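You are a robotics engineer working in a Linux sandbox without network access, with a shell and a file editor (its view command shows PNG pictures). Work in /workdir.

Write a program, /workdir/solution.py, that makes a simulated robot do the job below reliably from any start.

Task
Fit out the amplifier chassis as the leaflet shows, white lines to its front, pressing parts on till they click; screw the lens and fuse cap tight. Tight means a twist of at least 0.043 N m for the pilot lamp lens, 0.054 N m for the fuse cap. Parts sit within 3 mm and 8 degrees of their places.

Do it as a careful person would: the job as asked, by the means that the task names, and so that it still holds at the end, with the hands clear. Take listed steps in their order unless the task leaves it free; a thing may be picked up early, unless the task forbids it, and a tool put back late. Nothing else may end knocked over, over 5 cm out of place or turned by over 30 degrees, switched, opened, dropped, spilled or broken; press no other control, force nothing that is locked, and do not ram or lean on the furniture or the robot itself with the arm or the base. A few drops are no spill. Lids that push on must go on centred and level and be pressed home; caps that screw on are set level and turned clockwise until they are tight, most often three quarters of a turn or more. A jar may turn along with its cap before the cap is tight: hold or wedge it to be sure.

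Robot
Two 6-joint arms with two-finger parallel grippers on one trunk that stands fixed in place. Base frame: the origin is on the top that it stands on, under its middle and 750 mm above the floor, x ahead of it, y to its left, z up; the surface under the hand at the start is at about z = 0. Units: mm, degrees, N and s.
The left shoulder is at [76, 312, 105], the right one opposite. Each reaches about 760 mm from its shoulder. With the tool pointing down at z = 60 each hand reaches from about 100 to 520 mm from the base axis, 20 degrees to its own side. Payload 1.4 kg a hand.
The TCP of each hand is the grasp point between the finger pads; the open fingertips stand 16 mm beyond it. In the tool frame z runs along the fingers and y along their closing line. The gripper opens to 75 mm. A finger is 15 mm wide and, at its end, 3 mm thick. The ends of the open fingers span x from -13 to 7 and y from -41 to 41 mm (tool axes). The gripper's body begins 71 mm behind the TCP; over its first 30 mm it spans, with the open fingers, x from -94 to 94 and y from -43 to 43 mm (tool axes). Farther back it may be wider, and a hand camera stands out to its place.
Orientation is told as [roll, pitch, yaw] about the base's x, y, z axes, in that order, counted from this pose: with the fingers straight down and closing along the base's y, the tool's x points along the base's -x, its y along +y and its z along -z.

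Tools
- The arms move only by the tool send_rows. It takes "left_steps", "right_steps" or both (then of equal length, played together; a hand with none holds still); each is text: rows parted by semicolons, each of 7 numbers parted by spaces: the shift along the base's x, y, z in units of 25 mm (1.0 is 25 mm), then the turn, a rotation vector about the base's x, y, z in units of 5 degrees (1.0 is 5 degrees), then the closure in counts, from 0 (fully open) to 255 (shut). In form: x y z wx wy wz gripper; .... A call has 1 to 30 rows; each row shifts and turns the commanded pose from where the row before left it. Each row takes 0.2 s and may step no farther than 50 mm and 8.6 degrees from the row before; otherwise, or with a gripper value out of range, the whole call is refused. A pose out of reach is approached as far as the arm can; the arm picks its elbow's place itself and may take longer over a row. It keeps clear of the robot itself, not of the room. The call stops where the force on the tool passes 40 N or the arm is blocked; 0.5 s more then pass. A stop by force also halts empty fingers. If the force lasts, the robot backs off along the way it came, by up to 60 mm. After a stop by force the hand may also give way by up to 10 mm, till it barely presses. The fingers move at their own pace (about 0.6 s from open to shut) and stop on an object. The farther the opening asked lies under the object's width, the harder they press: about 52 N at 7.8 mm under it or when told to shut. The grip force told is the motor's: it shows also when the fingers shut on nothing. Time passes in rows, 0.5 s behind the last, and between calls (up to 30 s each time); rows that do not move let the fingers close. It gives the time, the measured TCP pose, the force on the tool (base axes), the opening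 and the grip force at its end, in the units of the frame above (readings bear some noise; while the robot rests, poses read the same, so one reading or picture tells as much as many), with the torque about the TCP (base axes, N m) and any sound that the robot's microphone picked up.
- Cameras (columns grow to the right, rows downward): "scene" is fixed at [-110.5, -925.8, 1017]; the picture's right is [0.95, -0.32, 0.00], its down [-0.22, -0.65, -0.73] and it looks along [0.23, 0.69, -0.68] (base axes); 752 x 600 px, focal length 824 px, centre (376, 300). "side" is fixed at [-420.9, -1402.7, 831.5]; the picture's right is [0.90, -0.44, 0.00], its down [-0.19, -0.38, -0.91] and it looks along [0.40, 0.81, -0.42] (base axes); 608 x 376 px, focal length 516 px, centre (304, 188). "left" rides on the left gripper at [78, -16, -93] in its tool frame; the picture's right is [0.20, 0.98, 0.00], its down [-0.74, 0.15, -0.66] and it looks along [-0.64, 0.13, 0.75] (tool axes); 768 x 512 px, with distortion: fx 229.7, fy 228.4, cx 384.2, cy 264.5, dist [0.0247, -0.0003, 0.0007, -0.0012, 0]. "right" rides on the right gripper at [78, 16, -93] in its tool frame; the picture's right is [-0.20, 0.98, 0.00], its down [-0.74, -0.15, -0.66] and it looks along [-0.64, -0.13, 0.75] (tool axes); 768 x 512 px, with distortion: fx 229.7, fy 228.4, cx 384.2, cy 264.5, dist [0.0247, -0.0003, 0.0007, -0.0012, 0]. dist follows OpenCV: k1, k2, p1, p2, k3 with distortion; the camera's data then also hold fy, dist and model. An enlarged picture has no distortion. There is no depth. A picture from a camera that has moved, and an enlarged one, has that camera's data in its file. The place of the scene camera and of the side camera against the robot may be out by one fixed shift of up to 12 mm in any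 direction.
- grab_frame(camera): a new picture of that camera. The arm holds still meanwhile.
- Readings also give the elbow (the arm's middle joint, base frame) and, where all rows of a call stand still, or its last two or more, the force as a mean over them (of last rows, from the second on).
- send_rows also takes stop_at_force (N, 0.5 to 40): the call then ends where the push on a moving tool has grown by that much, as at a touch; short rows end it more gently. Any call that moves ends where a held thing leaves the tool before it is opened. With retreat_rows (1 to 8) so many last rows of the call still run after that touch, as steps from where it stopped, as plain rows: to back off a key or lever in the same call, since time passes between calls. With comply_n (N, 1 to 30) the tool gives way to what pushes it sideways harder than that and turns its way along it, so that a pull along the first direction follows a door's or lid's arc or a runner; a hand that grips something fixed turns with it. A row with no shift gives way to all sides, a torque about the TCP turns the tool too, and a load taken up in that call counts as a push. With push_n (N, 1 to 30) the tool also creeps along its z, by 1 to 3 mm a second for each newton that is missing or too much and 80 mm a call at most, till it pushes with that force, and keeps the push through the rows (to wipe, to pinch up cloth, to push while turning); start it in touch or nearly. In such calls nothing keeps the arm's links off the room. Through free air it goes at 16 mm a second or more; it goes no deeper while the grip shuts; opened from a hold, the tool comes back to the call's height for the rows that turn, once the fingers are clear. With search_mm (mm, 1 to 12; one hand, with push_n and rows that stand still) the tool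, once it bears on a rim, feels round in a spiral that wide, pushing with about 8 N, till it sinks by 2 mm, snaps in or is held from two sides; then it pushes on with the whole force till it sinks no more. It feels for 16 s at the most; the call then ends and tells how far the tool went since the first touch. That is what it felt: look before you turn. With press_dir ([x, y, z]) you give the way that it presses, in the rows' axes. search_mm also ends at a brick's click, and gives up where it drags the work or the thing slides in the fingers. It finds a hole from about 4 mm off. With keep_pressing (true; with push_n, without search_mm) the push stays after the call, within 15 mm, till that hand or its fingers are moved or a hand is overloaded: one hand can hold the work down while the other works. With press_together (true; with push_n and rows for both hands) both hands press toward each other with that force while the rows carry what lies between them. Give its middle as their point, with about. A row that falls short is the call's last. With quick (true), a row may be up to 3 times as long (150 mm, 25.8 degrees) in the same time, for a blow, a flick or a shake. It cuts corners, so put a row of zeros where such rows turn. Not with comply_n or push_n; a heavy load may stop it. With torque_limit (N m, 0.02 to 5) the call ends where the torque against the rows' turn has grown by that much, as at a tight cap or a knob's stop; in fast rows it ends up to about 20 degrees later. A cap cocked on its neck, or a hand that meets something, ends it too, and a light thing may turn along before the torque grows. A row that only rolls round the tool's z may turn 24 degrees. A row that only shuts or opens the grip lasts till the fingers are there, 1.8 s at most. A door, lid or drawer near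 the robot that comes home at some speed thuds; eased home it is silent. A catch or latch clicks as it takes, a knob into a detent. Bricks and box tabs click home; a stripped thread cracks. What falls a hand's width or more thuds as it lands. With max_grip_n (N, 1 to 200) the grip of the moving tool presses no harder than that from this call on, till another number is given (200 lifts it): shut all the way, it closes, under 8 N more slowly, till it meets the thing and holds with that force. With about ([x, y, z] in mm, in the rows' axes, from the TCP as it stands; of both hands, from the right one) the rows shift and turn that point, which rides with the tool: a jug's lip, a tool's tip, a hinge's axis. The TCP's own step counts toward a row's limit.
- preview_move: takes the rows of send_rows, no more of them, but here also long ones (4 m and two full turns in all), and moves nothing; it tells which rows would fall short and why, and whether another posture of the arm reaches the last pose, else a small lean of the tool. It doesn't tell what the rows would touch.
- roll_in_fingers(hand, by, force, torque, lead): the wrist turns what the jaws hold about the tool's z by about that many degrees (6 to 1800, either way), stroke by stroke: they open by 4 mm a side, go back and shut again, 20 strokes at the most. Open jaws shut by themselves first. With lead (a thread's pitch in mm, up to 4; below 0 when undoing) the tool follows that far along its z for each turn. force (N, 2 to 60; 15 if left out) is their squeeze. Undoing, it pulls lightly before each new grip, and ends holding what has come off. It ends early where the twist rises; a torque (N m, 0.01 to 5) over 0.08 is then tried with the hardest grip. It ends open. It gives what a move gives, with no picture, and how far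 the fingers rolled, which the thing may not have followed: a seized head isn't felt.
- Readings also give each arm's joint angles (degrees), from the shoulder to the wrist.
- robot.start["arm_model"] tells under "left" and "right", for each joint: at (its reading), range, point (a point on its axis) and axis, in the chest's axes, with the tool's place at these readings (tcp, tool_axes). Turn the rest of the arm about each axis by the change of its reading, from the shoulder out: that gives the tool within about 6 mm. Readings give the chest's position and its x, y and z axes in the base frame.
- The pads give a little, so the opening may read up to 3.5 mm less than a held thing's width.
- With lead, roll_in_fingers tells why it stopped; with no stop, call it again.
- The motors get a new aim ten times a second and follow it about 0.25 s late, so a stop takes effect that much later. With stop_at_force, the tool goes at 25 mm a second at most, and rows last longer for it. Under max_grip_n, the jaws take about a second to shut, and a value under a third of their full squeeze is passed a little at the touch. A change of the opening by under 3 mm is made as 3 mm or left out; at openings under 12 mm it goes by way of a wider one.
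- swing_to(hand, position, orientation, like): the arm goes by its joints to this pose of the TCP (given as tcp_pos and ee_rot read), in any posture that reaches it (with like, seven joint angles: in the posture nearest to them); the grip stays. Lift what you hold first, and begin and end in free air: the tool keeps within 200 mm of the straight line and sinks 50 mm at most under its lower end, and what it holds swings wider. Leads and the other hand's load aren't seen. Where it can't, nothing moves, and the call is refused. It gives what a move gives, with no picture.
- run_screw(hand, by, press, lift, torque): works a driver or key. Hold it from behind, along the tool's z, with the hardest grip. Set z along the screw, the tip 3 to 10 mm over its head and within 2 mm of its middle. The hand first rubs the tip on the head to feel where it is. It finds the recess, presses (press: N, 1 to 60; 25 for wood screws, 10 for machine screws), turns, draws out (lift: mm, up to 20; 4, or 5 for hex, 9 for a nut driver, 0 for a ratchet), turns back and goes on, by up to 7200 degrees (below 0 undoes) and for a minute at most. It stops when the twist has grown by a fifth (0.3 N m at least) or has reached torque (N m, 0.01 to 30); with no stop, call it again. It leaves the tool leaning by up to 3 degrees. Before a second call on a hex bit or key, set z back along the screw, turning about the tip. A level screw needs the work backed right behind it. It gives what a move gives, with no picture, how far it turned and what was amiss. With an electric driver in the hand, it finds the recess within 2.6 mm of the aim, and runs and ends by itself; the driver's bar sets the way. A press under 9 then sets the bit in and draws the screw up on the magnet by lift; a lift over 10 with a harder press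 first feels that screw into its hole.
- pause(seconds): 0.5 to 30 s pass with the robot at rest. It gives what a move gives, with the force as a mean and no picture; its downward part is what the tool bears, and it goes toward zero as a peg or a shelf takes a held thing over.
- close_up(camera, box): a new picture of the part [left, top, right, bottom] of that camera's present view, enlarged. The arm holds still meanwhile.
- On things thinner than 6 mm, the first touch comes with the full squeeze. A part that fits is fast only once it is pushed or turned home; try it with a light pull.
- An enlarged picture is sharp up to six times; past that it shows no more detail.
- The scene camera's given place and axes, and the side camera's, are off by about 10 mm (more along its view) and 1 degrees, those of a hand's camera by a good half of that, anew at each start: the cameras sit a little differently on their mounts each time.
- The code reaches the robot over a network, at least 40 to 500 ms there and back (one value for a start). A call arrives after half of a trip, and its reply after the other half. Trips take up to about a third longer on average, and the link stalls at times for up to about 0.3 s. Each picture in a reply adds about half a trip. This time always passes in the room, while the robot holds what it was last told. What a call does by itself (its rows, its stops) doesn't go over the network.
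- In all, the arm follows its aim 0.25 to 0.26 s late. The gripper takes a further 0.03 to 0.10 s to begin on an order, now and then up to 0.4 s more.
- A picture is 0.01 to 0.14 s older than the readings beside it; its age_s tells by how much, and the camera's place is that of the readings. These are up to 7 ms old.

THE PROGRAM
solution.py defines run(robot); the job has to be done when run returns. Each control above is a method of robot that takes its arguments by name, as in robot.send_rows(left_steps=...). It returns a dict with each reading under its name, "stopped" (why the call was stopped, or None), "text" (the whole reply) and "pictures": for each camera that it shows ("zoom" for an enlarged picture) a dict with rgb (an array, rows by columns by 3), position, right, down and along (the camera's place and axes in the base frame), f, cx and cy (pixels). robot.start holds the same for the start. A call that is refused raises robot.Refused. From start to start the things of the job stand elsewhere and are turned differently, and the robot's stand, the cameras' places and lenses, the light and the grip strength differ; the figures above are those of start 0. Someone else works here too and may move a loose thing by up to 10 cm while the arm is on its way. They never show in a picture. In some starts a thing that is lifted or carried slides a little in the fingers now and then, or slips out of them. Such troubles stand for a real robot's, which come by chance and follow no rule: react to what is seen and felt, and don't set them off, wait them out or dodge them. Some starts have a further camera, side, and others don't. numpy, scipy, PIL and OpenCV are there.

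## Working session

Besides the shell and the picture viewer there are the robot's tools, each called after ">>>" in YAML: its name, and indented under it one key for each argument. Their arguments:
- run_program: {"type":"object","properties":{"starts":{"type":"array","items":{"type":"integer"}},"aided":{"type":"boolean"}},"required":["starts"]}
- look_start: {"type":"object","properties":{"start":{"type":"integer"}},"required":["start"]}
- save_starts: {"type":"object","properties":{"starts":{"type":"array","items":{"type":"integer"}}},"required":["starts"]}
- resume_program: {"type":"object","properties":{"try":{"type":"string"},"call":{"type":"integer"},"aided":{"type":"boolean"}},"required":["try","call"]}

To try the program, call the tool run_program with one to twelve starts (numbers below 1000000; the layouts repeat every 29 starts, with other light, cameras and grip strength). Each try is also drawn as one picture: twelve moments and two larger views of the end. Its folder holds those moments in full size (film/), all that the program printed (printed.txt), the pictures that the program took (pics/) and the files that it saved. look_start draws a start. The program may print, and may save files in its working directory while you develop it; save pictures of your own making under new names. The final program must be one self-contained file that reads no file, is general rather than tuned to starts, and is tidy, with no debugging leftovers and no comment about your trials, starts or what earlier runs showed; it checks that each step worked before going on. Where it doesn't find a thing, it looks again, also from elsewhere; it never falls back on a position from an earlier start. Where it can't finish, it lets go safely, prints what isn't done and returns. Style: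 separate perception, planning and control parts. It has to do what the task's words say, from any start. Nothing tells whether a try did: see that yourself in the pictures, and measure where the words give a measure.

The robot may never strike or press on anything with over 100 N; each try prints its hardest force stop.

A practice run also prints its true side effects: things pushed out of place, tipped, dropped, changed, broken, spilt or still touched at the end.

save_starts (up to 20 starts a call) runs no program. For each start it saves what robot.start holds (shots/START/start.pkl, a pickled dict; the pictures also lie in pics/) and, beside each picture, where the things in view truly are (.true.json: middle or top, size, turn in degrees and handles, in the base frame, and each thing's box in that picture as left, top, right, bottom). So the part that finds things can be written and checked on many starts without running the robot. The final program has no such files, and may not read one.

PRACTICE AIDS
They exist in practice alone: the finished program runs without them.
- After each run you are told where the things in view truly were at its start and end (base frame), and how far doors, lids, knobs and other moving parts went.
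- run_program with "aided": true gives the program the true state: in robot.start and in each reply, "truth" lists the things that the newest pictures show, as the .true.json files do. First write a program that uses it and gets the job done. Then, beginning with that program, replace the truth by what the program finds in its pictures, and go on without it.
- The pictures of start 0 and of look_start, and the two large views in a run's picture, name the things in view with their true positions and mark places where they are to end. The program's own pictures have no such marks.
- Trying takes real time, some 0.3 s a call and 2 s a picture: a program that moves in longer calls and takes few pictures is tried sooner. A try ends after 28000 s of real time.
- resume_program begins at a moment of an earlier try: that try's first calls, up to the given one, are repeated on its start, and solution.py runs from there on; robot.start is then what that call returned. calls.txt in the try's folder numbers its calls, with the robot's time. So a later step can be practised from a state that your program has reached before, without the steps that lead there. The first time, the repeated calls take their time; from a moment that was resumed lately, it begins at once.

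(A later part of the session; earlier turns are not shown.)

```bash
cd /workdir; cat src/a1_geometry.py src/a2_bench.py src/a3_parts.py
```

```text
import functools
import itertools
import math
import re

import cv2
import numpy as np
from scipy import ndimage
from scipy.spatial.transform import Rotation

# ======================================================================================
# Geometry. Lengths are in mm, angles in degrees; a pose is a 4 x 4 matrix.
# ======================================================================================

EX, EY, EZ = np.eye(3)
TOOL_DOWN = np.diag([-1.0, 1.0, -1.0])


def vec(*values):
    return np.array(values, float)


def unit(v):
    v = np.asarray(v, float)
    return v / (np.linalg.norm(v, axis=-1, keepdims=True) + 1e-12)


def norm(v):
    return float(np.linalg.norm(v))


def cross(a, b):
    return vec(a[1] * b[2] - a[2] * b[1], a[2] * b[0] - a[0] * b[2], a[0] * b[1] - a[1] * b[0])


def wrap(angle):
    return (angle + 180.0) % 360.0 - 180.0


def heading(v):
    return math.degrees(math.atan2(v[1], v[0]))


def level(angle):
    """The horizontal unit vector with this heading."""
    return vec(math.cos(math.radians(angle)), math.sin(math.radians(angle)), 0.0)


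def angle_between(a, b):
    return math.degrees(math.acos(np.clip(unit(a) @ unit(b), -1.0, 1.0)))


def rot(rotation_vector):
    return cv2.Rodrigues(np.radians(np.asarray(rotation_vector, float)))[0]


def rotvec(R):
    return Rotation.from_matrix(R[:3, :3]).as_rotvec(degrees=True)


def align(a, b):
    """The smallest rotation that takes direction a to direction b."""
    axis = cross(unit(a), unit(b))
    return rot(unit(axis) * angle_between(a, b))


def pose(R=np.eye(3), p=(0.0, 0.0, 0.0)):
    T = np.eye(4)
    T[:3, :3], T[:3, 3] = R, p
    return T


def inv(T):
    return pose(T[:3, :3].T, -T[:3, :3].T @ T[:3, 3])


def apply(T, points):
    return np.asarray(points, float) @ T[:3, :3].T + T[:3, 3]


def shifted(T, shift):
    return pose(T[:3, :3], T[:3, 3] + shift)


def turned(T, rotation_vector, about):
    R = rot(rotation_vector)
    return pose(R @ T[:3, :3], about + R @ (T[:3, 3] - about))


def blend(A, B, share):
    R = rot(share * rotvec(B[:3, :3] @ A[:3, :3].T)) @ A[:3, :3]
    return pose(R, A[:3, 3] + share * (B[:3, 3] - A[:3, 3]))


def pose_gap(A, B):
    """The distance and the angle between two poses."""
    return norm(A[:3, 3] - B[:3, 3]), norm(rotvec(A[:3, :3] @ B[:3, :3].T))


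def frame_on_axis(axis, front=EX):
    """A rotation whose z is the axis and whose x lies toward front."""
    z = unit(axis)
    if abs(z @ unit(front)) > 0.99:
        front = EY if abs(z[1]) < 0.9 else EZ
    y = unit(cross(z, front))
    return np.column_stack([cross(y, z), y, z])


# ======================================================================================
# Arm kinematics. The joints are swing, shoulder, elbow, wrist pitch, wrist yaw and roll,
# all with the right arm's signs and with the wrist yaw counted from straight.
# ======================================================================================


class Kinematics:
    SHOULDER_OUT = 20.0
    UPPER_ARM = 264.0
    FOREARM = 252.24
    FOREARM_BEND = 13.76
    WRIST = 74.0
    INWARD_SWING = 86.0  # farther in, the forearm meets the mast
    HAND = vec(44.0, 0.0, 166.3)
    HAND_WEIGHT_AT = vec(-35.0, 0.0, -95.0)
    STIFFNESS = vec(80, 80, 80, 10, 10, 10)  # N m a radian

    def __init__(self, model, chest):
        self.sign = model["axis"][0][2]
        self.sign_of_side = 1 if model["point"][0][1] > 0 else -1
        self.base = vec(*model["point"][0][:2], 0.0) + vec(0.0, 0.0, chest[2])
        ends = np.array([self.from_reading([r[k] for r in model["range"]]) for k in (0, 1)])
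        self.low, self.high = ends.min(0), ends.max(0)
        self.low[2] = self.FOREARM_BEND + 10
        (self.low if self.sign_of_side > 0 else self.high)[0] = -self.sign_of_side * self.INWARD_SWING

    def from_reading(self, a):
        s = self.sign
        return vec(s * a[0], a[1], a[3], a[4], s * (a[5] - 90.0), s * a[6])

    def chain(self, q):
        """The shoulder, elbow, wrist and hand root as points, and the tool's pose."""
        out = level(q[0])
        side = vec(-out[1], out[0], 0.0)

        def way(pitch):
            return out * math.sin(math.radians(pitch)) + EZ * math.cos(math.radians(pitch))

        shoulder = self.base + self.SHOULDER_OUT * out
        elbow = shoulder + self.UPPER_ARM * way(q[1])
        wrist = elbow + self.FOREARM * way(q[1] + q[2] - self.FOREARM_BEND)
        z = way(q[1] + q[2] + q[3])
        root = wrist + self.WRIST * z
        R = np.column_stack([cross(side, z), side, z]) @ rot(EX * q[4]) @ rot(EZ * q[5])
        return np.array([shoulder, elbow, wrist, root]), pose(R, root + R @ self.HAND)

    def forward(self, q):
        return self.chain(q)[1]

    def levers(self, q, point):
        """The lever that an upward force at a point of the tool has about each joint."""
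        (shoulder, elbow, wrist, root), T = self.chain(q)
        side = level(q[0] + 90.0)
        axes = np.array([EZ, side, side, side, cross(side, unit(root - wrist)), T[:3, 2]])
        arms = apply(T, point) - np.array([shoulder, shoulder, elbow, wrist, root, root])
        return arms[:, 1] * axes[:, 0] - arms[:, 0] * axes[:, 1]

    def loads(self, q):
        """How hard the hand's weight turns each joint, as its lever in units of 100 mm."""
        return -self.levers(q, self.HAND_WEIGHT_AT) / 100.0

    def pressing(self, q, point, force):
        """The joints to aim for, so that a point of the tool that is stopped at q presses straight down."""
        return q - np.degrees(force * self.levers(q, point) / 1000.0 / self.STIFFNESS)

    def inverse(self, T):
        """The joints for one tool pose or many, whatever their limits; not a number out of reach."""
        x, y, z = np.moveaxis(T[..., :3, 3] - T[..., :3, :3] @ self.HAND - self.base, -1, 0)
        swing = np.arctan2(y, x)
        cos, sin = np.cos(swing)[..., None], np.sin(swing)[..., None]
        out, side, up = T[..., 0, :3] * cos + T[..., 1, :3] * sin, T[..., 1, :3] * cos - T[..., 0, :3] * sin, T[..., 2, :3]
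        yaw = -np.arcsin(np.clip(side[..., 2], -1, 1))
        pitch = np.arctan2(out[..., 2], up[..., 2]) % (2 * math.pi)
        r = np.hypot(x, y) - self.WRIST * np.sin(pitch) - self.SHOULDER_OUT
        h = z - self.WRIST * np.cos(pitch)
        a, b = self.UPPER_ARM, self.FOREARM
        c = (r * r + h * h - a * a - b * b) / (2 * a * b)
        bend = np.arccos(np.where(np.abs(c) > 0.99, np.nan, c))
        shoulder = np.arctan2(r, h) - np.arctan2(b * np.sin(bend), a + b * c)
        elbow = bend + math.radians(self.FOREARM_BEND)
        across = out * np.cos(pitch)[..., None] - up * np.sin(pitch)[..., None]
        roll = np.arctan2(-across[..., 1], across[..., 0])
        return np.degrees(np.stack([swing, shoulder, elbow, pitch - shoulder - elbow, yaw, roll], -1))

    def folding_margin(self, q):
        """About how much farther the arm can fold before its hand or its camera meets the upper arm."""
        _, _, elbow, pitch, yaw, roll = np.moveaxis(np.radians(q), -1, 0)
        x, y, z = self.HAND + (75, -18 * self.sign_of_side, -118)
        x, y = x * np.cos(roll) - y * np.sin(roll), x * np.sin(roll) + y * np.cos(roll)
        y, z = y * np.cos(yaw) - z * np.sin(yaw), y * np.sin(yaw) + z * np.cos(yaw)
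        camera = self.FOREARM * np.exp(1j * (elbow - math.radians(self.FOREARM_BEND))) + (self.WRIST + z + 1j * x) * np.exp(1j * (elbow + pitch))
        apart = np.sqrt(np.maximum(camera.real, 0) ** 2 + camera.imag ** 2 + y * y)
        return np.minimum(190 - np.degrees(elbow + 0.72 * pitch), (apart - 62) / 3.5)

    def margin(self, q):
        """How far the joints stay from their limits."""
        return np.nan_to_num(np.minimum(np.minimum(q - self.low, self.high - q).min(-1), self.folding_margin(q)), nan=-99.0)


def pose_from_reading(position, roll_pitch_yaw):
    R = Rotation.from_euler("xyz", roll_pitch_yaw, degrees=True).as_matrix()
    return pose(R @ TOOL_DOWN, position)


# ======================================================================================
# The workplace. All places are in the bench frame: its origin is on the table under the
# middle of the chassis, x points to the chassis's back, y to its left and z up. Where the
# bench stands against the robot is found anew at each start.
# ======================================================================================

MAT_TOP, CHASSIS_TOP = 9.0, 59.0
MAT = (-125.0, 92.0, -456.0, 456.0)
CHASSIS = (-85.0, 85.0, -200.0, 200.0)
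STRIP = (-83.4, -37.6, -197.0, 197.0)
BIG_RACK, BIG_RACK_TOP = (52.0, 92.0, 228.0, 449.0), 24.6
SMALL_RACK, SMALL_RACK_TOP = (-4.8, 27.2, 232.0, 372.0), 21.2
BIG_HOLES = [vec(72.1, 251.0 + 58.0 * i, BIG_RACK_TOP) for i in range(4)]
SMALL_HOLES = [vec(11.2, 252.0 + 50.0 * i, SMALL_RACK_TOP) for i in range(3)]
FUSE_STAND = vec(-42.4, 247.4, 21.0)
OCTAL_SOCKETS = [vec(51, 140, 73), vec(51, 78, 73), vec(51, 16, 73), vec(-5, -4, 73)]
NOVAL_SOCKETS = [vec(-3, 165, 67.2), vec(-3, 113, 67.2), vec(-3, 61, 67.2)]
SHAFTS = [vec(-59, 165 - 48 * i, 72) for i in range(5)]
PILOT_STUD = vec(-59, -95, 68)
FUSE_HOLDER = vec(-59, -160, 79)
LEAFLET_GUESS = vec(150, 20, 0)
LEAFLET_PICTURES = [[(-57.5, 22), (-57.5, 80), (-194.5, 80), (-194.5, 22)], [(87.5, 46), (71, 80), (-38, 57), (-22, 19)],
                    [(196.5, 40), (183.5, 67), (105.5, 50), (116.5, 22)]]


class Solid:
    """A box or, if round, a cylinder along its z; T is the pose of its middle."""

    def __init__(self, T, half, round=False, material="other"):
        self.T, self.half, self.round, self.material = T, vec(*half), round, material


def block(outline, top, bottom=-50.0, material="other"):
    x0, x1, y0, y1 = outline
    middle = ((x0 + x1) / 2, (y0 + y1) / 2, (top + bottom) / 2)
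    return Solid(pose(p=middle), ((x1 - x0) / 2, (y1 - y0) / 2, (top - bottom) / 2), False, material)


def rod(a, b, radius):
    return Solid(pose(frame_on_axis(b - a), (a + b) / 2), (radius, radius, norm(b - a) / 2), True)


def post(top, radius):
    return rod(top * (1, 1, 0), top, radius)


def floors():
    """The table, and the board with the mat on it."""
    return [block((-900, 900, -1200, 1200), 0.0, material="table"), block(MAT, MAT_TOP, material="mat"),
            block(np.add(MAT, (-3, 3, -3, 3)), MAT_TOP - 1.5, material="wood")]


def fixtures():
    solids = [block(CHASSIS, CHASSIS_TOP, material="steel"), block(STRIP, CHASSIS_TOP + 0.3, material="strip"),
              block(BIG_RACK, BIG_RACK_TOP, material="wood"), block(SMALL_RACK, SMALL_RACK_TOP, material="wood"),
              block(FUSE_STAND[[0, 0, 1, 1]] + (-12, 12, -12, 12), FUSE_STAND[2], material="wood"),
              block((14, 72, -100, -40), 110.0), block((5, 80, -192, -110), 128.0),
              post(PILOT_STUD, 6.0), post(FUSE_HOLDER, 6.7)]
    solids += [post(p, 16.3) for p in OCTAL_SOCKETS] + [post(p, 10.6) for p in NOVAL_SOCKETS]
    return solids + [post(p, 3.2) for p in SHAFTS]


def fixture_balls():
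    """Balls (x, y, z, radius) that cover the round fixtures, which could be taken for parts."""
    posts = [solid for solid in fixtures() if solid.round]
    return np.array([(*s.T[:2, 3], z, s.half[0] + 1) for s in posts for z in np.linspace(CHASSIS_TOP + 3, 2 * s.half[2], 3)])


def leaflet_pose(x, y, turn):
    """The leaflet leans back behind the chassis; its origin is the middle of its lower edge."""
    return pose(rot(EZ * turn) @ rot(EY * 20), (x, y, 0))


def leaflet_solid(T=None):
    """The room that the leaflet takes up at a pose or, as long as that is not known, anywhere that it may stand."""
    if T is None:
        return Solid(leaflet_pose(105, 20, 0) @ pose(p=(70, 0, 150)), (70, 240, 170))
    return Solid(T @ pose(p=(30, 0, 150)), (37, 217, 167))


def furniture():
    return [block((141, 190, 395, 475), 40.0, 33.0), block((186, 330, 374, 491), 90.0),  # label printer, its tray
            block((205, 330, 268, 348), 120.0),  # stapler
            block((56, 122, 527, 720), 28.0), block((118, 330, 527, 720), 52.0),  # scale
            block((-74, 40, 544, 700), 80.0),  # carton
            block((100, 215, -402, -227), 42.0), block((215, 330, -402, -227), 70.0),  # calculator
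            block((118, 330, -700, -445), 32.0),  # tray
            block((330, 500, -900, 900), 900.0)]  # wall


class Room:
    """A set of solids that tells distances and lines of sight."""

    def __init__(self, solids):
        self.solids = list(solids)
        self.into = np.array([inv(s.T) for s in self.solids])
        self.R = self.into[:, :3, :3].transpose(2, 1, 0).reshape(3, -1)
        self.p = self.into[:, :3, 3].T
        self.half = np.array([s.half for s in self.solids]).T
        self.round = np.array([s.round for s in self.solids])

    def _local(self, points):
        return (points @ self.R).reshape(len(points), 3, -1) + self.p

    @staticmethod
    def _distance(local, half, round):
        """Signed distances of points, given in their solids' own axes along the second dimension."""
        c = np.abs(local)
        x = np.where(round, np.hypot(c[:, 0], c[:, 1]), c[:, 0]) - half[0]
        y = np.where(round, x, c[:, 1] - half[1])
        z = c[:, 2] - half[2]
        outside = np.maximum(x, 0) ** 2 + np.maximum(y, 0) ** 2 * ~round + np.maximum(z, 0) ** 2
        return np.sqrt(outside) + np.minimum(np.maximum(np.maximum(x, y), z), 0)

    def distances(self, points):
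        """The signed distance of each point (rows) from each solid (columns)."""
        return self._distance(self._local(points), self.half, self.round)

    def least_distance(self, poses, groups, enough):
        """For each pose of a body made of groups of balls, its distance from the room, if less than enough."""
        middles = groups[..., :3].mean(1)
        sizes = (np.linalg.norm(groups[..., :3] - middles[:, None], axis=-1) + groups[..., 3]).max(1)
        least = np.full(len(poses), float(enough))
        for first in range(0, len(poses), 200):
            T = poses[first:first + 200]
            rough = self.distances((middles @ T[:, :3, :3].transpose(0, 2, 1) + T[:, None, :3, 3]).reshape(-1, 3))
            n, group, solid = np.nonzero(rough.reshape(len(T), len(groups), -1) < sizes[:, None] + enough)
            into = self.into[solid] @ T[n]
            local = into[:, :3, :3] @ groups[group, :, :3].transpose(0, 2, 1) + into[:, :3, 3:]
            fine = self._distance(local, self.half[:, solid, None], self.round[solid, None]) - groups[group, :, 3]
            np.minimum.at(least, first + n, fine.min(1))
        return least

    def _entries(self, starts, ways, shrink):
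        """Where along each way (rows) it enters each solid (columns), taken as a box; infinite if it does not."""
        a = self._local(starts).astype(np.float32)
        d = (ways @ self.R).reshape(len(ways), 3, -1).astype(np.float32) + 1e-9
        half = np.maximum(self.half - shrink, 0.1).astype(np.float32)
        half[:2] *= np.where(self.round, 0.9, 1.0)
        t0, t1 = (-half - a) / d, (half - a) / d
        enter, leave = np.minimum(t0, t1).max(1), np.maximum(t0, t1).min(1)
        return np.where((enter < leave) & (leave > 0), enter, np.inf)

    def hides(self, eye, points):
        """Whether a solid stands between the eye and each point."""
        return self._entries(points, eye - points, 1.0).min(1) < 1

    def cast(self, start, ways):
        """Which solid each ray from a point meets first, and how far along its way."""
        entries = np.concatenate([self._entries(start[None], ways[i:i + 2000], 0.0) for i in range(0, len(ways), 2000)])
        return entries.argmin(1), entries.min(1)


# ======================================================================================
# The parts. Each is round about its own z, which starts at its foot; its x points to its
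# white line, if it has one.
# ======================================================================================


class Kind:
    """outline: (height, radius, material) corners from the middle of the foot round to the middle of the top.

    glass: the clear bulb's ends and radius.
    line: the white line's stretches, each with two ends as (height, radius), a width and a contrast."""

    def __init__(self, name, count, outline, glass=None, line=()):
        self.name, self.count, self.outline, self.glass, self.line = name, count, outline, glass, line
        self.length = outline[-1][0]
        self.radius = max([r for _, r, _ in outline] + [glass[2] if glass else 0.0])
        self.droop = (self.radius - glass[2]) / (glass[1] - glass[0]) if glass else 0.0  # the slope of its axis as it lies
        self.pins = max([(0.0, 0.0)] + [(h, r) for h, r, material in outline if material == "pins"])

    def girth(self, heights):
        """The radius that fingers would meet at these heights."""
        steps = [h + 1e-3 * i for i, (h, _, _) in enumerate(self.outline)]
        radii = np.interp(heights, steps, [r for _, r, _ in self.outline], 0, 0)
        if self.glass:
            radii = np.where((heights > self.glass[0]) & (heights < self.glass[1]), self.glass[2], radii)
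        return radii


def octal_tube(name, count, base, top):
    outline = [(0, 9.5, "pins"), (12, 9.5, "pins"), (12, 16, base), (32.5, 16, base), (32.5, 8.5, base),
               (36, 8.5, "anode"), (36, 13.1, "mica"), (37, 13.1, "mica"), (37, 8.5, "mica"), (top - 13.4, 8.5, "anode"),
               (top - 8, 8.5, "mica"), (top - 8, 14.2, "mirror"), (top - 4, 12, "mirror"), (top, 0, "mirror")]
    return Kind(name, count, outline, (32.5, top - 8, 14.2), [((15, 16.2), (28, 16.2), 2.6, 1.0)])


def knob(name, count, colour):
    outline = [(0, 3.3, "hole"), (0, 11.7, colour), (2.5, 11.7, colour), (2.5, 9.4, colour), (16.6, 9.4, colour),
               (18.6, 8.5, colour), (18.6, 0, colour)]
    return Kind(name, count, outline, line=[((18.8, 3), (18.8, 8.5), 2.0, 1.0), ((6, 9.6), (16, 9.6), 2.0, 1.0)])


POWER = octal_tube("power tube", 2, "black", 77)
RECTIFIER = octal_tube("rectifier", 1, "red", 87)
CAPACITOR = Kind("capacitor", 1, [(0, 9.5, "pins"), (12, 9.5, "pins"), (12, 16.2, "black"), (66, 16.2, "blue"),
                                  (66, 14.6, "blue"), (68, 14.6, "metal"), (68, 0, "metal")],
                 line=[((18, 16.3), (61, 16.3), 2.6, 1.3), ((68.2, 6), (68.2, 12), 2.6, 0.15)])
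PREAMP = Kind("preamp tube", 3, [(0, 6, "pins"), (7.5, 6, "pins"), (11.5, 6.2, "anode"), (11.5, 9.4, "mica"),
                                 (12.5, 9.4, "mica"), (12.5, 6.2, "mica"), (43, 6.2, "anode"), (48.5, 6.2, "mica"),
                                 (48.5, 10.2, "mirror"), (53, 8.7, "mirror"), (56, 0, "mirror")], (7.5, 48.5, 10.2))
SHIELD = Kind("shield", 3, [(0, 13.1, "black"), (61.5, 13.1, "steel"), (63, 12.9, "metal"),
                            (63, 4.5, "metal"), (63, 0, "hole")])
FUSE = Kind("fuse", 1, [(0, 3.1, "mirror"), (7, 3.1, "mirror"), (25, 3, "cream"), (32, 3.1, "mirror"), (32, 0, "mirror")])
LENS = Kind("pilot lamp lens", 1, [(0, 9.6, "mirror"), (8, 9.6, "mirror"), (8, 7.6, "metal"), (12.2, 6.4, "amber"),
                                   (15, 4, "amber"), (15, 0, "amber")])
CAP = Kind("fuse cap", 1, [(0, 10.4, "black"), (25, 10.4, "black"), (25, 0, "black")])
BLACK_KNOB = knob("black knob", 3, "black")
RED_KNOB = knob("red knob", 2, "red")
KINDS = [POWER, RECTIFIER, CAPACITOR, PREAMP, SHIELD, FUSE, LENS, CAP, BLACK_KNOB, RED_KNOB]


class Part:
    """A part at a pose. line_seen: its x truly points to its white line, rather than to where that is likely."""

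    def __init__(self, kind, T, score=0.0):
        self.kind, self.T, self.score = kind, T, score
        self.line_seen, self.line_hidden, self.fitted = False, False, False
        self.history = []  # the poses that it has been taken from

    @property
    def axis(self):
        return self.T[:3, 2]

    @property
    def tilt(self):
        return angle_between(self.axis, EZ)

    def at(self, height):
        return self.T[:3, 3] + height * self.axis

    @property
    def middle(self):
        return self.at(self.kind.length / 2)

    def bands(self):
        pins, radius = self.kind.pins
        return [(0.0, pins, radius)] * (pins > 0) + [(pins, self.kind.length, self.kind.radius)]

    def solids(self):
        return [rod(self.at(low), self.at(high), radius) for low, high, radius in self.bands()]

    def balls(self):
        """Balls (x, y, z, radius) that roughly fill the part."""
        balls = []
        for low, high, radius in self.bands():
            r = min(radius, (high - low) / 2)
            rim = [(radius - r) * self.T[:3, :3] @ level(a) for a in range(0, 360, 60 if r < radius else 360)]
            for z in np.linspace(low + 0.7 * r, high - 0.7 * r, math.ceil((high - low) / (1.2 * r))):
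                balls += [(*(self.at(z) + out), r) for out in rim]
        return np.array(balls)


def placed(kind, middle, axis, front=EX, score=0.0):
    return Part(kind, pose(frame_on_axis(axis, front), middle - unit(axis) * kind.length / 2), score)


# ======================================================================================
# The job, in the leaflet's order
# ======================================================================================


class Seat:
    """Where a part goes. The heights are those of the part's foot: clear of everything, on each rim
    that it has to slip past, and home. It is then pressed, screwed (by this lead a turn) or just left."""

    def __init__(self, name, kind, place, clear, rims, home, pressed=False, lead=0.0):
        self.name, self.kind, self.place = name, kind, place * (1, 1, 0)
        self.clear, self.rims, self.home, self.pressed, self.lead = clear, rims, home, pressed, lead

    def pose(self, height):
        """The part's pose at a height, with its white line to the front."""
        return pose(rot(180 * EZ), self.place + height * EZ)


def seats_in_order():
    octal = zip(("first power socket", "second power socket", "rectifier socket", "capacitor socket"),
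                (POWER, POWER, RECTIFIER, CAPACITOR), OCTAL_SOCKETS)
    knobs = (RED_KNOB, BLACK_KNOB, BLACK_KNOB, BLACK_KNOB, RED_KNOB)
    return ([Seat(name, kind, place, 73, [73], 61, pressed=True) for name, kind, place in octal]
            + [Seat(f"preamp socket {i + 1}", PREAMP, p, 67.2, [67.2], 60, pressed=True) for i, p in enumerate(NOVAL_SOCKETS)]
            + [Seat(f"preamp tube {i + 1}", SHIELD, p, 116, [112, 67.2], 59.5, pressed=True) for i, p in enumerate(NOVAL_SOCKETS)]
            + [Seat("fuse holder", FUSE, FUSE_HOLDER, 79, [79], 59),
               Seat("pilot lamp", LENS, PILOT_STUD, 68, [68], 59.5, lead=1.0),
               Seat("fuse holder", CAP, FUSE_HOLDER, 91, [79], 70.5, lead=1.5)]
            + [Seat(f"shaft {i + 1}", kind, p, 72, [72], 61, pressed=True) for i, (kind, p) in enumerate(zip(knobs, SHAFTS))])
```

```bash
cd /workdir; cat src/b_view.py src/d_scan.py
```

```text
# ======================================================================================
# Perception: pictures
# ======================================================================================


class View:
    """A picture with its lens and the pose T of its camera."""

    def __init__(self, picture, T=None):
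        self.rgb = np.ascontiguousarray(picture["rgb"], np.uint8)
        self.past_fingers = EZ
        self.height, self.width = self.rgb.shape[:2]
        self.f = vec(picture["f"], picture.get("fy", picture["f"]))
        self.centre = vec(picture["cx"], picture["cy"])
        self.dist = np.asarray(picture.get("dist", np.zeros(5)), float)
        axes = np.column_stack([picture["right"], picture["down"], picture["along"]])
        self.T = pose(Rotation.from_matrix(axes).as_matrix(), picture["position"]) if T is None else T

    @property
    def eye(self):
        return self.T[:3, 3]

    def blurred(self, sigma=0.7):
        return cv2.GaussianBlur(self.rgb.astype(np.float32), (0, 0), sigma)

    def _distort(self, n):
        if not self.dist.any():
            return n
        k1, k2, p1, p2 = self.dist[:4]
        x, y = n[..., 0], n[..., 1]
        r2 = np.minimum(x * x + y * y, 9.0)
        radial = 1 + k1 * r2 + k2 * r2 * r2
        return np.stack([x * radial + 2 * p1 * x * y + p2 * (r2 + 2 * x * x),
                         y * radial + 2 * p2 * x * y + p1 * (r2 + 2 * y * y)], -1)

    def project(self, points, T=None):
        T = self.T if T is None else T
        return self.pixels_of((np.asarray(points, float) - T[:3, 3]) @ T[:3, :3])

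    def pixels_of(self, c):
        """The pixels of points given in the camera's own axes."""
        return self._distort(c[..., :2] / np.maximum(c[..., 2:], 1e-3)) * self.f + self.centre

    def shows(self, points, border=2):
        """Whether the points lie in the picture, and clear of the hand's own fingers."""
        c = (np.asarray(points, float) - self.eye) @ self.T[:3, :3]
        return self.inside(self.pixels_of(c), border) & (c[..., 2] > 20) & (c @ self.past_fingers > 0)

    def rays(self, pixels):
        wanted = (np.asarray(pixels, float) - self.centre) / self.f
        n = wanted.copy()
        for _ in range(6):
            n += wanted - self._distort(n)
        return unit(np.concatenate([n, np.ones_like(n[..., :1])], -1)) @ self.T[:3, :3].T

    def on_plane(self, pixels, z):
        d = self.rays(pixels)
        return self.eye + d * ((z - self.eye[2]) / np.minimum(d[..., 2:], -1e-3))

    def inside(self, pixels, border=2):
        x, y = pixels[..., 0], pixels[..., 1]
        return (x > border) & (y > border) & (x < self.width - 1 - border) & (y < self.height - 1 - border)

    @staticmethod
    def sample(pixels, image):
        flat = np.clip(np.asarray(pixels).reshape(-1, 2), -9999, 9999).astype(np.float32) - 0.5
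        rows = -(-len(flat) // 4096)
        grid = np.resize(flat, (rows, 4096, 2)) if rows > 1 else flat[None]
        got = cv2.remap(image, grid, None, cv2.INTER_LINEAR, borderMode=cv2.BORDER_REPLICATE)
        return got.reshape((-1,) + image.shape[2:])[:len(flat)].reshape(pixels.shape[:-1] + image.shape[2:])


# ======================================================================================
# Perception: how well a part in a given pose explains a picture
# ======================================================================================

# Mean and spread of warmth (log red/blue), greenness and log brightness; then the share of
# places where what lies behind or round it shows instead.
COLOURS = {
    "mat": ((-0.33, 0.04, 4.3), (0.09, 0.04, 0.7), 0), "table": ((0.16, 0.03, 4.8), (0.11, 0.04, 0.65), 0),
    "wood": ((0.62, 0.08, 4.4), (0.2, 0.05, 0.7), 0), "strip": ((0.9, -0.4, 3.8), (0.3, 0.15, 0.6), 0),
    "steel": ((0.05, 0.02, 4.6), (0.13, 0.04, 0.65), 0.3), "metal": ((0.1, 0.02, 4.9), (0.12, 0.04, 0.5), 0.1),
    "black": ((0.12, 0.02, 3.4), (0.11, 0.05, 0.4), 0.03), "hole": ((0.0, 0.02, 3.1), (0.2, 0.05, 0.5), 0.2),
    "anode": ((0.06, 0.02, 4.3), (0.11, 0.04, 0.4), 0.05), "mica": ((0.12, 0.02, 4.8), (0.13, 0.04, 0.45), 0.2),
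    "mirror": ((0.1, 0.02, 4.3), (0.25, 0.05, 0.7), 0.4), "pins": ((0.1, 0.02, 4.2), (0.15, 0.05, 0.6), 0.4),
    "red": ((1.25, -0.55, 3.9), (0.3, 0.16, 0.5), 0.02), "blue": ((-1.05, -0.2, 4.1), (0.3, 0.1, 0.55), 0.02),
    "amber": ((1.35, 0.08, 4.3), (0.35, 0.12, 0.5), 0.02), "cream": ((0.27, 0.04, 4.9), (0.12, 0.04, 0.5), 0.05)}
MATERIALS = list(COLOURS)


class Probes:
    """Points on a kind of part, in axes that turn with the viewer: x toward it, z along the part.

    Patches tell the colour that is to be expected, edges a line along their tangent. Their weights,
    area and length as seen, are tabled by the angle between the part's axis and the viewer."""

    STEP = 5.0

    def __init__(self, kind):
        self.heights = np.array([0.0] + [h + 1e-3 * i for i, (h, _, _) in enumerate(kind.outline)])
        self.radii = np.array([0.0] + [r for _, r, _ in kind.outline])
        angles = np.radians(np.arange(0, 181, self.STEP))
        self.ways = np.column_stack([np.sin(angles), 0 * angles, np.cos(angles)])
        patches, edges = [], []
        corners = [(0.0, 0.0, None)] + kind.outline
        for (h0, r0, _), (h1, r1, material) in zip(corners[:-1], corners[1:]):
            length = math.hypot(h1 - h0, r1 - r0)
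            count = math.ceil(length / 7)
            for t in (np.arange(count) + 0.5) / count:
                h, r = h0 + t * (h1 - h0), r0 + t * (r1 - r0)
                for u in map(level, range(18, 360, 36)):
                    normal = (u * (h1 - h0) - EZ * (r1 - r0)) / length
                    patches.append((r * u + h * EZ, normal, 0.63 * r * length / count, MATERIALS.index(material)))
            edges += self._sides(h0, r0, h1, r1, 1.0, (1, 0.5, 0) if material == "pins" else (1,))
            if r1 > 0 and (material != "pins") and length > 1.5:
                edges += self._rim(h1, r1, 1.0)
        if kind.glass:
            low, high, r = kind.glass
            edges += self._sides(low, r, high, r, 0.6, (1,)) + self._rim(low, r, 0.4)
        points, normals, areas, materials = map(np.array, zip(*patches))
        weights = np.maximum(self.ways @ normals.T, 0) * areas * self._visible(points)
        used = weights.max(0) > 1
        self.patches, self.patch_weights, self.materials = self._padded(points[used]), weights[:, used].astype(np.float32), materials[used]
        points, tangents, lengths = map(np.array, zip(*edges))
        weights = np.sqrt(1.0001 - (self.ways @ tangents.T) ** 2) * lengths * self._visible(points)
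        self.edges, self.edge_weights, self.tangents = self._padded(points), weights.astype(np.float32), tangents.astype(np.float32)

    @staticmethod
    def _padded(points):
        return np.column_stack([points, np.ones(len(points))]).astype(np.float32)

    @staticmethod
    def _rim(h, r, strength):
        count = 8 if r < 7 else 14
        return [(r * u + h * EZ, cross(EZ, u), strength * 2 * math.pi * r / count) for u in map(level, np.arange(count) * 360 / count)]

    @staticmethod
    def _sides(h0, r0, h1, r1, strength, shares):
        if h1 - h0 < 2 or r0 - r1 > h1 - h0:
            return []
        count = math.ceil((h1 - h0) / 6)
        outs = {(math.sqrt(1 - s * s), sign * s, 0) for s in shares for sign in (1, -1)}
        return [((r0 + t * (r1 - r0)) * vec(*u) + (h0 + t * (h1 - h0)) * EZ, unit((r1 - r0) * vec(*u) + (h1 - h0) * EZ), strength * (h1 - h0) / count)
                for t in (np.arange(count) + 0.5) / count for u in sorted(outs)]

    def _visible(self, points):
        steps = np.geomspace(0.6, 90, 50)[:, None, None]
        seen = []
        for way in self.ways:
            p = points + steps * way
            seen.append(np.all(np.hypot(p[..., 0], p[..., 1]) > np.interp(p[..., 2], self.heights, self.radii, -1, -1) - 0.3, 0))
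        return np.array(seen)


probes_of = functools.lru_cache(maxsize=None)(Probes)


def thin_edges(view):
    """One pixel wide edges, as the cosine and sine of twice their direction, fading where they are weak."""
    smooth = np.log(view.blurred(1.1) + 14.0)
    gx, gy = (cv2.Sobel(smooth, -1, dx, 1 - dx, scale=0.125) for dx in (1, 0))
    mean = np.full((1, 3), 1 / 3, np.float32)
    a, b = cv2.transform(gy * gy - gx * gx, mean), cv2.transform(-2 * gx * gy, mean)
    power = np.hypot(a, b) + 1e-9
    nx, ny = cv2.polarToCart(None, cv2.phase(-a, -b) / 2)
    x, y = np.meshgrid(np.arange(view.width, dtype=np.float32), np.arange(view.height, dtype=np.float32))
    beside = np.maximum(*[cv2.remap(power, x + s * nx, y + s * ny, cv2.INTER_LINEAR) for s in (1, -1)])
    strength = (power > beside) * np.clip(np.log(power / 0.012 ** 2) / 3.2, 0, 1) / power
    return a * strength, b * strength


class Scan:
    """A picture made ready for finding parts at about a distance, against the room that is known."""

    CELL = 4
    BLURS = (2.4, 1.0, 0.4)

    def __init__(self, view, room, distance):
        self.view, self.scale = view, view.f[0] / distance
        self.size = (view.width // self.CELL, view.height // self.CELL)
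        grid = (np.stack(np.meshgrid(*map(np.arange, self.size)), -1).reshape(-1, 2) + 0.5) * self.CELL
        solid, depth = (a.reshape(self.size[::-1]) for a in room.cast(view.eye, view.rays(grid)))
        self.behind = np.array([MATERIALS.index(s.material) if s.material in COLOURS else -1 for s in room.solids])[solid]
        self.depth = depth.astype(np.float32)
        self.free = np.pad(np.ones(np.subtract(self.size[::-1], 2), np.float32), 1)
        self.cover(view.hand, 0.8)
        self.colour_maps = self._colour_maps()
        self.edge_maps = self._edge_maps()

    def cover(self, balls, spare=0.0):
        """Leaves out what these balls (x, y, z, radius) hide."""
        view = self.view
        c = apply(inv(view.T), balls[:, :3])
        for centre, ahead, radius in zip(view.pixels_of(c), c, balls[:, 3]):
            if ahead[2] > 0.5 * norm(ahead) > radius:
                size = (radius + spare) * view.f[0] * norm(ahead) / ahead[2] ** 2
                cv2.circle(self.free, tuple(int(v) for v in centre / self.CELL), round(size / self.CELL), 0, -1)

    def _colour_maps(self):
        """For each material, how much better it explains each place than the room behind does."""
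        r, g, b = np.log(cv2.resize(self.view.rgb, self.size, interpolation=cv2.INTER_AREA).astype(np.float32) + 8).transpose(2, 0, 1)
        colour = np.stack([r - b, g - (r + b) / 2, (r + g + b) / 3], -1)
        mat = (self.behind == 0) & (self.free > 0) & (colour[..., 0] < -0.12)
        if mat.sum() > 500:
            colour[..., :2] -= np.clip(np.median(colour[mat], 0) - COLOURS["mat"][0], -0.12, 0.12)[:2]
        odds = np.array([(1 + np.sum(((colour - np.float32(mean)) / np.float32(spread)) ** 2, -1) / 5) ** -4 / np.prod(spread)
                         for mean, spread, _ in COLOURS.values()])
        room = np.take_along_axis(odds, np.maximum(self.behind, 0)[None], 0)[0]
        room = np.where(self.behind < 0, 0.5 * odds[MATERIALS.index("table")] + 0.3 * odds[MATERIALS.index("black")] + 6, room) + 0.5
        shares = np.float32([share for _, _, share in COLOURS.values()])[:, None, None]
        return (np.clip(np.log((1 - shares) * (odds + 0.5) / room + shares), -2.5, 2.5) * self.free).astype(np.float32).reshape(-1, self.size[0])

    def _edge_maps(self):
        free = cv2.resize(self.free, (self.view.width, self.view.height))
        a, b = thin_edges(self.view)
        thin, maps = cv2.merge([a * free, b * free]), []
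        for blur in self.BLURS:
            sigma = max(0.9, blur * self.scale)
            shrink = 2 ** int(min(2, math.log2(max(1, sigma / 1.2))))
            small = cv2.resize(thin, None, fx=1 / shrink, fy=1 / shrink, interpolation=cv2.INTER_AREA)
            field = cv2.GaussianBlur(small, (0, 0), sigma / shrink) * (2.5 * sigma)
            field /= np.maximum(1, np.hypot(field[..., :1], field[..., 1:]) ** 0.7)
            maps.append((shrink, field))
        return maps

    def _look(self, points, frames, slack=6.0):
        """The pixels of probes, their own directions, and whether nothing known hides them by more than slack."""
        c = points @ frames
        n = c[..., :2] / np.maximum(c[..., 2:], 5)
        pixels = n * np.float32(self.view.f) + np.float32(self.view.centre)
        cells = np.clip(pixels / self.CELL - 0.5, 0, np.float32(self.size) - 1)
        reach = c[..., 2] * np.sqrt(1 + n[..., 0] ** 2 + n[..., 1] ** 2)
        seen = cv2.remap(self.free, cells, None, cv2.INTER_NEAREST) * (cv2.remap(self.depth, cells, None, cv2.INTER_NEAREST) > reach - slack)
        return pixels, cells, n, seen

    def worth(self, spots):
        """How well the picture shows what is round each spot; zero if it does not."""
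        seen = self.whiteness(spots[:, None] + 25 * np.array([EX, -EX, EY, -EY, 0 * EX]))[1]
        return seen[:, 4] * seen.mean(1) ** 3 * unit(self.view.eye - spots)[:, 2] / np.linalg.norm(self.view.eye - spots, axis=1)

    def evidence(self, kind, middles, axes, sharpness):
        """For many poses of a part: how much the picture speaks for each, and the share of its surface
        and the length of its edges that are in sight."""
        probes, view = probes_of(kind), self.view
        toward = unit(view.eye - middles)
        row = np.rint(np.degrees(np.arccos(np.clip(np.sum(axes * toward, 1), -1, 1))) / probes.STEP).astype(int)
        side = unit(np.cross(axes, toward + 1e-6 * EX))
        frames = np.float32(np.stack([np.cross(side, axes), side, axes, middles - axes * kind.length / 2 - view.eye], 1) @ view.T[:3, :3])
        slack = min(6.0, 0.7 * kind.radius)
        _, cells, _, seen = self._look(probes.patches, frames, slack)
        cells[..., 1] += probes.materials * self.size[1]
        weights = probes.patch_weights[row]
        colours = np.sum(cv2.remap(self.colour_maps, cells, None, cv2.INTER_LINEAR) * seen * weights, 1)
        shown = np.sum(seen * weights, 1) / weights.sum(1)
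        pixels, _, n, seen = self._look(probes.edges, frames, slack)
        t = probes.tangents @ frames[:, :3]
        dx, dy = t[..., 0] - n[..., 0] * t[..., 2], t[..., 1] - n[..., 1] * t[..., 2]
        shrink, field = self.edge_maps[sharpness]
        found = cv2.remap(field, pixels / shrink - 0.5, None, cv2.INTER_LINEAR)
        along = (found[..., 0] * (dx * dx - dy * dy) + found[..., 1] * 2 * dx * dy) / (dx * dx + dy * dy + 1e-6)
        lengths = seen * probes.edge_weights[row]
        lines = np.sum((along - (0.3, 0.22, 0.15)[sharpness]) * lengths, 1)
        return lines + (0.08, 0.06, 0.03)[sharpness] * max(1.0, 9 / kind.radius) * colours, shown, lengths.sum(1)

    def whiteness(self, points):
        """The logarithm of the weakest colour at points, and whether they are in sight."""
        local = np.float32(apply(inv(self.view.T), points.reshape(len(points), -1, 3)))
        pixels, _, _, seen = self._look(local, np.eye(3, dtype=np.float32))
        white = np.log(self.view.sample(pixels, self.view.rgb).min(-1) + 10.0)
        return white.reshape(points.shape[:-1]), seen.reshape(points.shape[:-1])
```

```bash
cd /workdir; cat src/e_find.py
```

```text
# ======================================================================================
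# Perception: finding the parts, their exact poses and their white lines
# ======================================================================================


CONVINCING = 0.31


class Ground:
    """The height of what a part can rest on, all over the bench."""

    CORNER, SIZE = vec(-260, -640), (520, 1280)

    def __init__(self):
        x, y = np.meshgrid(*[corner + 0.5 + np.arange(size) for corner, size in zip(self.CORNER, self.SIZE)], indexing="ij")
        self.map = np.zeros(self.SIZE, np.float32)
        for solid in floors() + fixtures():
            dx, dy = np.abs(x - solid.T[0, 3]), np.abs(y - solid.T[1, 3])
            over = np.hypot(dx, dy) < solid.half[0] if solid.round else (dx < solid.half[0]) & (dy < solid.half[1])
            self.map[over] = np.maximum(self.map[over], solid.T[2, 3] + solid.half[2])
        self.furniture = Room(furniture())
        for holes, radius in ((BIG_HOLES, 12.5), (SMALL_HOLES, 8.5), ([FUSE_STAND], 6.0)):
            for hole in holes:
                self.map[np.hypot(x - hole[0], y - hole[1]) < radius] = MAT_TOP

    def under(self, points):
        cells = np.clip(points[..., :2] - self.CORNER, 0, np.subtract(self.SIZE, 1)).astype(int)
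        return self.map[cells[..., 0], cells[..., 1]]

    def gap(self, kind, middles, axes):
        """How far each pose of a part hangs over the ground; below zero it is sunk in."""
        down = unit(axes * axes[:, 2:] - EZ + 1e-4 * EX)
        points = hull_of(kind) @ np.stack([down, np.cross(axes, down), axes], 1) + middles[:, None]
        return (points[..., 2] - self.under(points)).min(1)


@functools.lru_cache(maxsize=None)
def hull_of(kind):
    """Points on a part's surface, counted from its middle."""
    rings = [(h, r) for h, r, _ in kind.outline if r > 0.55 * kind.radius or h == 0]
    if kind.glass:
        rings += [(h, kind.glass[2]) for h in np.linspace(*kind.glass[:2], 5)]
    rings += [((h0 + h1) / 2 + d, r0) for (h0, r0, _), (h1, r1, _) in zip(kind.outline, kind.outline[1:]) if h1 - h0 > 40 for d in (-15, 0, 15)]
    return np.array([r * level(a) + (h - kind.length / 2) * EZ for h, r in rings for a in (0, 60, -60, 180)])


def support_for(kind, middles, axes, scans, sharpness):
    """How much the pictures speak for each pose, per picture that shows it."""
    total, shown, _ = np.sum([scan.evidence(kind, middles, axes, sharpness) for scan in scans], 0)
    return total / (shown + 0.4)


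def likeness(part, scans):
    """How much the pictures speak for a part, per millimetre of its edges; over CONVINCING it is there."""
    total, _, length = np.sum([scan.evidence(part.kind, part.middle[None], part.axis[None], 1) for scan in scans], 0)
    return float(total[0] / (length[0] + 25))


def refine(part, scans, ground, shift, lean, sharpnesses, draws=120):
    """A resting part, moved by about this shift and lean (toward its x and y) to where it fits the pictures best."""
    kind, middle, R, lean = part.kind, part.middle, part.T[:3, :3], np.radians(lean) * np.ones(2)
    for sharpness in sharpnesses:
        def poses(changes):
            return middle + changes[:, :3], unit(R[:, 2] + changes[:, 3:] @ R[:, :2].T)

        def score(changes):
            middles, axes = poses(changes)
            gap = ground.gap(kind, middles, axes)
            return support_for(kind, middles, axes, scans, sharpness) - 0.25 * kind.length * np.log(1 + (gap / 2) ** 2)

        change, fit = best_guess(score, np.diag(vec(shift, shift, shift / 2, *lean)), 2 * draws, 4, draws)
        (middle,), (axis,) = poses(change[None])
        R, shift, lean = frame_on_axis(axis, R[:, 0]), shift * 0.4, lean * 0.4
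    return placed(kind, middle, axis, R[:, 0], fit)


def settled(part, scans, ground, shift, lean, sharpnesses, draws=120):
    """Like refine, but a part is taken to stand upright or to lie flat unless the pictures clearly deny it."""
    kind = part.kind
    free = refine(part, scans, ground, shift, lean, sharpnesses, draws)
    if abs(free.tilt - 90) < 12:
        true = placed(kind, free.middle, level(heading(free.axis)) - kind.droop * EZ, EZ)
        true = refine(true, scans, ground, shift / 2, (0, lean / 2), sharpnesses, draws // 2)
    elif abs(free.tilt - 90) > 65:
        axis = np.sign(free.axis[2]) * EZ
        true = placed(kind, free.middle + 0.3 * kind.length * axis[2] * (free.axis - axis), axis, free.T[:3, 0])
        true = refine(true, scans, ground, max(shift / 2, angle_between(axis, free.axis) / 8), 0, sharpnesses, draws // 2)
        if not kind.pins[0]:
            return true
    else:
        return free
    true.score *= 1.15
    return max(free, true, key=lambda p: p.score)


def rough_poses(kind, spots, ground):
    """Every way that a part may stand, lean or lie over these spots, as middles and axes."""
    axes = [EZ] + [level(a) for a in range(0, 360, 20 if kind.length > 30 else 30)]
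    axes += [unit(level(a) + steep * EZ) for steep in (1, 2.6) for a in range(0, 360, 45)] if kind.pins[0] else [-EZ]
    axes = np.repeat(axes, len(spots), 0)
    middles = np.resize(spots, axes.shape)
    feet = middles - axes * kind.length * 0.4
    level_with = np.where(axes[:, 2] > 0.1, ground.under(feet), np.minimum(ground.under(middles), (ground.under(feet) + ground.under(2 * middles - feet)) / 2 + 5))
    middles[:, 2] = level_with + np.abs(axes[:, 2]) * kind.length / 2 + np.hypot(axes[:, 0], axes[:, 1]) * kind.radius * (1 - 0.6 * axes[:, 2])
    return middles, axes


def square(middle, half):
    return middle[0] - half, middle[0] + half, middle[1] - half, middle[1] + half


def candidates(kind, count, areas, scans, ground):
    """The most likely poses of a kind of part at so many places within areas, fitted to the pictures."""
    spots = np.array([(x, y, 10.0) for x0, x1, y0, y1 in areas for x in np.arange(x0, x1, 4.5) for y in np.arange(y0, y1, 4.5)])
    spots[:, 2] += ground.under(spots)
    spots = spots[ground.furniture.distances(spots).min(1) > 0]
    worth = np.array([scan.worth(spots) for scan in scans]) if len(spots) else np.zeros((len(scans), 0))
    middles, axes = [], []
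    for i, scan in enumerate(scans):
        own = spots[(worth.argmax(0) == i) & (worth[i] > 0)]
        if len(own):
            m, a = rough_poses(kind, own, ground)
            score = np.concatenate([scan.evidence(kind, m[k:k + 1500], a[k:k + 1500], 0)[0] for k in range(0, len(m), 1500)])
            best = np.argsort(-score)[:len(score) // 40 + 20]
            middles.append(m[best])
            axes.append(a[best])
    if not middles:
        return []
    middles, axes = np.concatenate(middles), np.concatenate(axes)
    score = support_for(kind, middles, axes, scans, 0)
    found = []
    for _ in range(count):
        if score.max() < 5:
            break
        near = np.linalg.norm(middles - middles[score.argmax()], axis=1) < 9 + 0.25 * kind.length
        local, tried = score * near, []
        while len(tried) < 4 and local.max() > 0.45 * score.max():
            k = local.argmax()
            tried.append(refine(placed(kind, middles[k], axes[k]), scans, ground, 3.5, 10 * (axes[k, 2] < 1), [0], 40))
            local[axes @ axes[k] > 0.75] = 0
        found += [settled(part, scans, ground, 1.6, 5, [1], 60) for part in sorted(tried, key=lambda p: -p.score)[:2]]
        score[near] = 0
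    return found


def overlap(a, b):
    """How deep two parts are sunk into each other."""
    balls = a.balls()
    return float((balls[:, 3] - Room(b.solids()).distances(balls[:, :3]).min(1)).max())


def find_parts(wanted, areas, scans, ground, known=()):
    """Up to the wanted number of each kind of part within areas, other than the known ones.

    The most convincing is taken first, and what it hides no longer speaks for any other."""
    options = [part for kind, count in wanted.items() if count for part in candidates(kind, count + 3, areas, scans, ground)]
    found = []
    while True:
        options = [part for part in options if sum(other.kind is part.kind for other in found) < wanted[part.kind]
                   and ground.furniture.distances(part.middle[None]).min() > 0.4 * part.kind.radius
                   and all(overlap(part, other) < 5 for other in found[-1:] or known)]
        merits = [likeness(part, scans) for part in options]
        merits = [part.score * min(merit, 0.8) * (merit > CONVINCING) for part, merit in zip(options, merits)]
        if max(merits, default=0) < 8:
            return found
        part = settled(options[np.argmax(merits)], scans, ground, 1.2, 3, (1, 2), 80)
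        find_line(part, scans)
        found.append(part)
        for scan in scans:
            scan.cover(part.balls())


def find_again(part, scan, ground, others):
    """Brings a resting part's pose up to date from a close picture; False if it is not there."""
    kind = part.kind
    options = [settled(part, [scan], ground, 2.5, 4, (0, 1), 80)]
    if likeness(options[0], [scan]) < 0.6:
        options += candidates(kind, 1, [square(part.middle, 27.1)], [scan], ground)
    best = max(options, key=lambda option: option.score)
    if not kind.pins[0]:
        reverse = settled(placed(kind, best.middle, -best.axis), [scan], ground, 1.2, 2, (1,), 50)
        best = reverse if reverse.score > best.score + 4 else best
    if likeness(best, [scan]) < CONVINCING or any(overlap(best, other) > 7 for other in others):
        return False
    best = settled(best, [scan], ground, 0.8, 2, (2,), 80)
    part.line_seen &= norm(best.middle - part.middle) < 4
    part.T = pose(frame_on_axis(best.axis, part.T[:3, 0]), best.T[:3, 3])
    find_line(part, [scan])
    return True


def find_in_hand(part, tool, scan):
    """Brings a held part's pose up to date from a picture; gives whether it has clearly slid."""
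    kind, R = part.kind, tool[:3, :3]
    to_middle = (part.middle - apply(tool, 6 * EZ)) @ part.axis
    pivot, leans = part.middle - to_middle * part.axis, np.array([cross(R[:, 1], part.axis), R[:, 1]])

    def fit(spread, sharpnesses, start):
        def poses(changes):
            axes = unit(part.axis + np.radians(changes[:, 3:]) @ leans)
            return pivot + changes[:, :3] @ R.T + to_middle * axes, axes

        def score(changes):
            return scan.evidence(kind, *poses(changes), sharpness)[0] - 2 * np.sum((changes / spread) ** 2, 1)

        for step, sharpness in enumerate(sharpnesses):
            start = start + best_guess(lambda c: score(start + c), np.diag(spread) * 0.4 ** step, 300, 4, 100)[0]
        (middle,), (axis,) = poses(start[None])
        return placed(kind, middle, axis, part.T[:3, 0], float(score(start[None])[0]))

    swing = 1.0 if kind.length > 35 else 0.1  # a picture does not tell how a short part leans
    kept = fit(vec(1.2, 0.4, 0.9, 1.6 * swing, 0.6 * swing), (1, 2), np.zeros(5))
    moved = fit(vec(5, 0.4, 7, 9 * swing, 0.6 * swing), (0, 1, 2), np.zeros(5))
    slid = moved.score > kept.score + 0.25 * max(kept.score, 40) and likeness(moved, [scan]) > 0.38
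    part.T = (moved if slid else kept).T
    find_line(part, [scan])
    return slid


def find_on_seat(part, scan):
    """Whether a picture shows a part on its seat, where it is thought to be; looks for its white line there."""
    def score(shifts):
        return scan.evidence(part.kind, part.middle + shifts, np.tile(EZ, (len(shifts), 1)), 1)[0]

    seen = Part(part.kind, shifted(part.T, best_guess(score, np.diag(vec(1.2, 1.2, 0.6)), 150, 3, 60)[0]))
    find_line(seen, [scan])
    if seen.line_seen:
        part.T[:3, :3] = seen.T[:3, :3]
    return likeness(seen, [scan]) > CONVINCING


def line_evidence(part, scan, angles, shifts):
    """For the white line at each angle round a part (rows) and shifted aside (columns):
    how strongly it shows there, and how well that place is seen."""
    R = part.T[:3, :3]
    out = np.array([R @ level(a) for a in angles])[:, None, None, None]
    aside = np.cross(part.axis, out)
    total = weight = 0.0
    for (h0, r0), (h1, r1), width, contrast in part.kind.line:
        heights, radii = (np.linspace(a, b, 7)[:, None, None] for a, b in ((h0, h1), (r0, r1)))
        across = width * vec(-1.15, -0.33, 0.33, 1.15)[:, None] + shifts[:, None, None, None] * (h0 == h1)
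        on_side = float(h0 != h1)
        points = part.T[:3, 3] + heights * part.axis + (radii - on_side * across ** 2 / (2 * r1)) * out + across * aside
        normals = unit(out + across / r1 * aside) if on_side else part.axis
        white, seen = scan.whiteness(points)
        facing = np.sum(unit(scan.view.eye - points) * normals, -1)
        sight = (seen * np.clip((facing - 0.12) * 4, 0, 1)).min(-1) * min(1.0, contrast) ** 0.5
        ridge = np.clip((white[..., 1:3].mean(-1) - white[..., ::3].max(-1)) / contrast, -0.3, 2.0)
        total, weight = total + np.mean(ridge * sight, -1), weight + sight.mean(-1)
    return total, weight


def find_line(part, scans):
    """Turns a part's x to its white line if the pictures show it, else to the side that they show least."""
    if not part.kind.line:
        return
    angles, shifts = np.arange(0, 360, 1.5), np.linspace(-0.8, 0.8, 9)
    total, weight = np.sum([line_evidence(part, scan, angles, shifts) for scan in scans], 0)
    strength = ndimage.gaussian_filter1d(total / (weight + 0.15), 1.5, axis=0, mode="wrap") - 0.12 * shifts ** 2
    sight = weight[:, 4]
    if strength.max() > 0.5:
        part.T, part.line_seen = part.T @ pose(rot(EZ * angles[strength.max(1).argmax()])), True
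    elif sight[0] > 0.5 or not part.line_seen:
        likely = ndimage.gaussian_filter1d(np.exp(-6 * sight) * (2 + np.cos(np.radians(angles))), 20, mode="wrap")
        part.T, part.line_seen = part.T @ pose(rot(EZ * angles[likely.argmax()])), False
```

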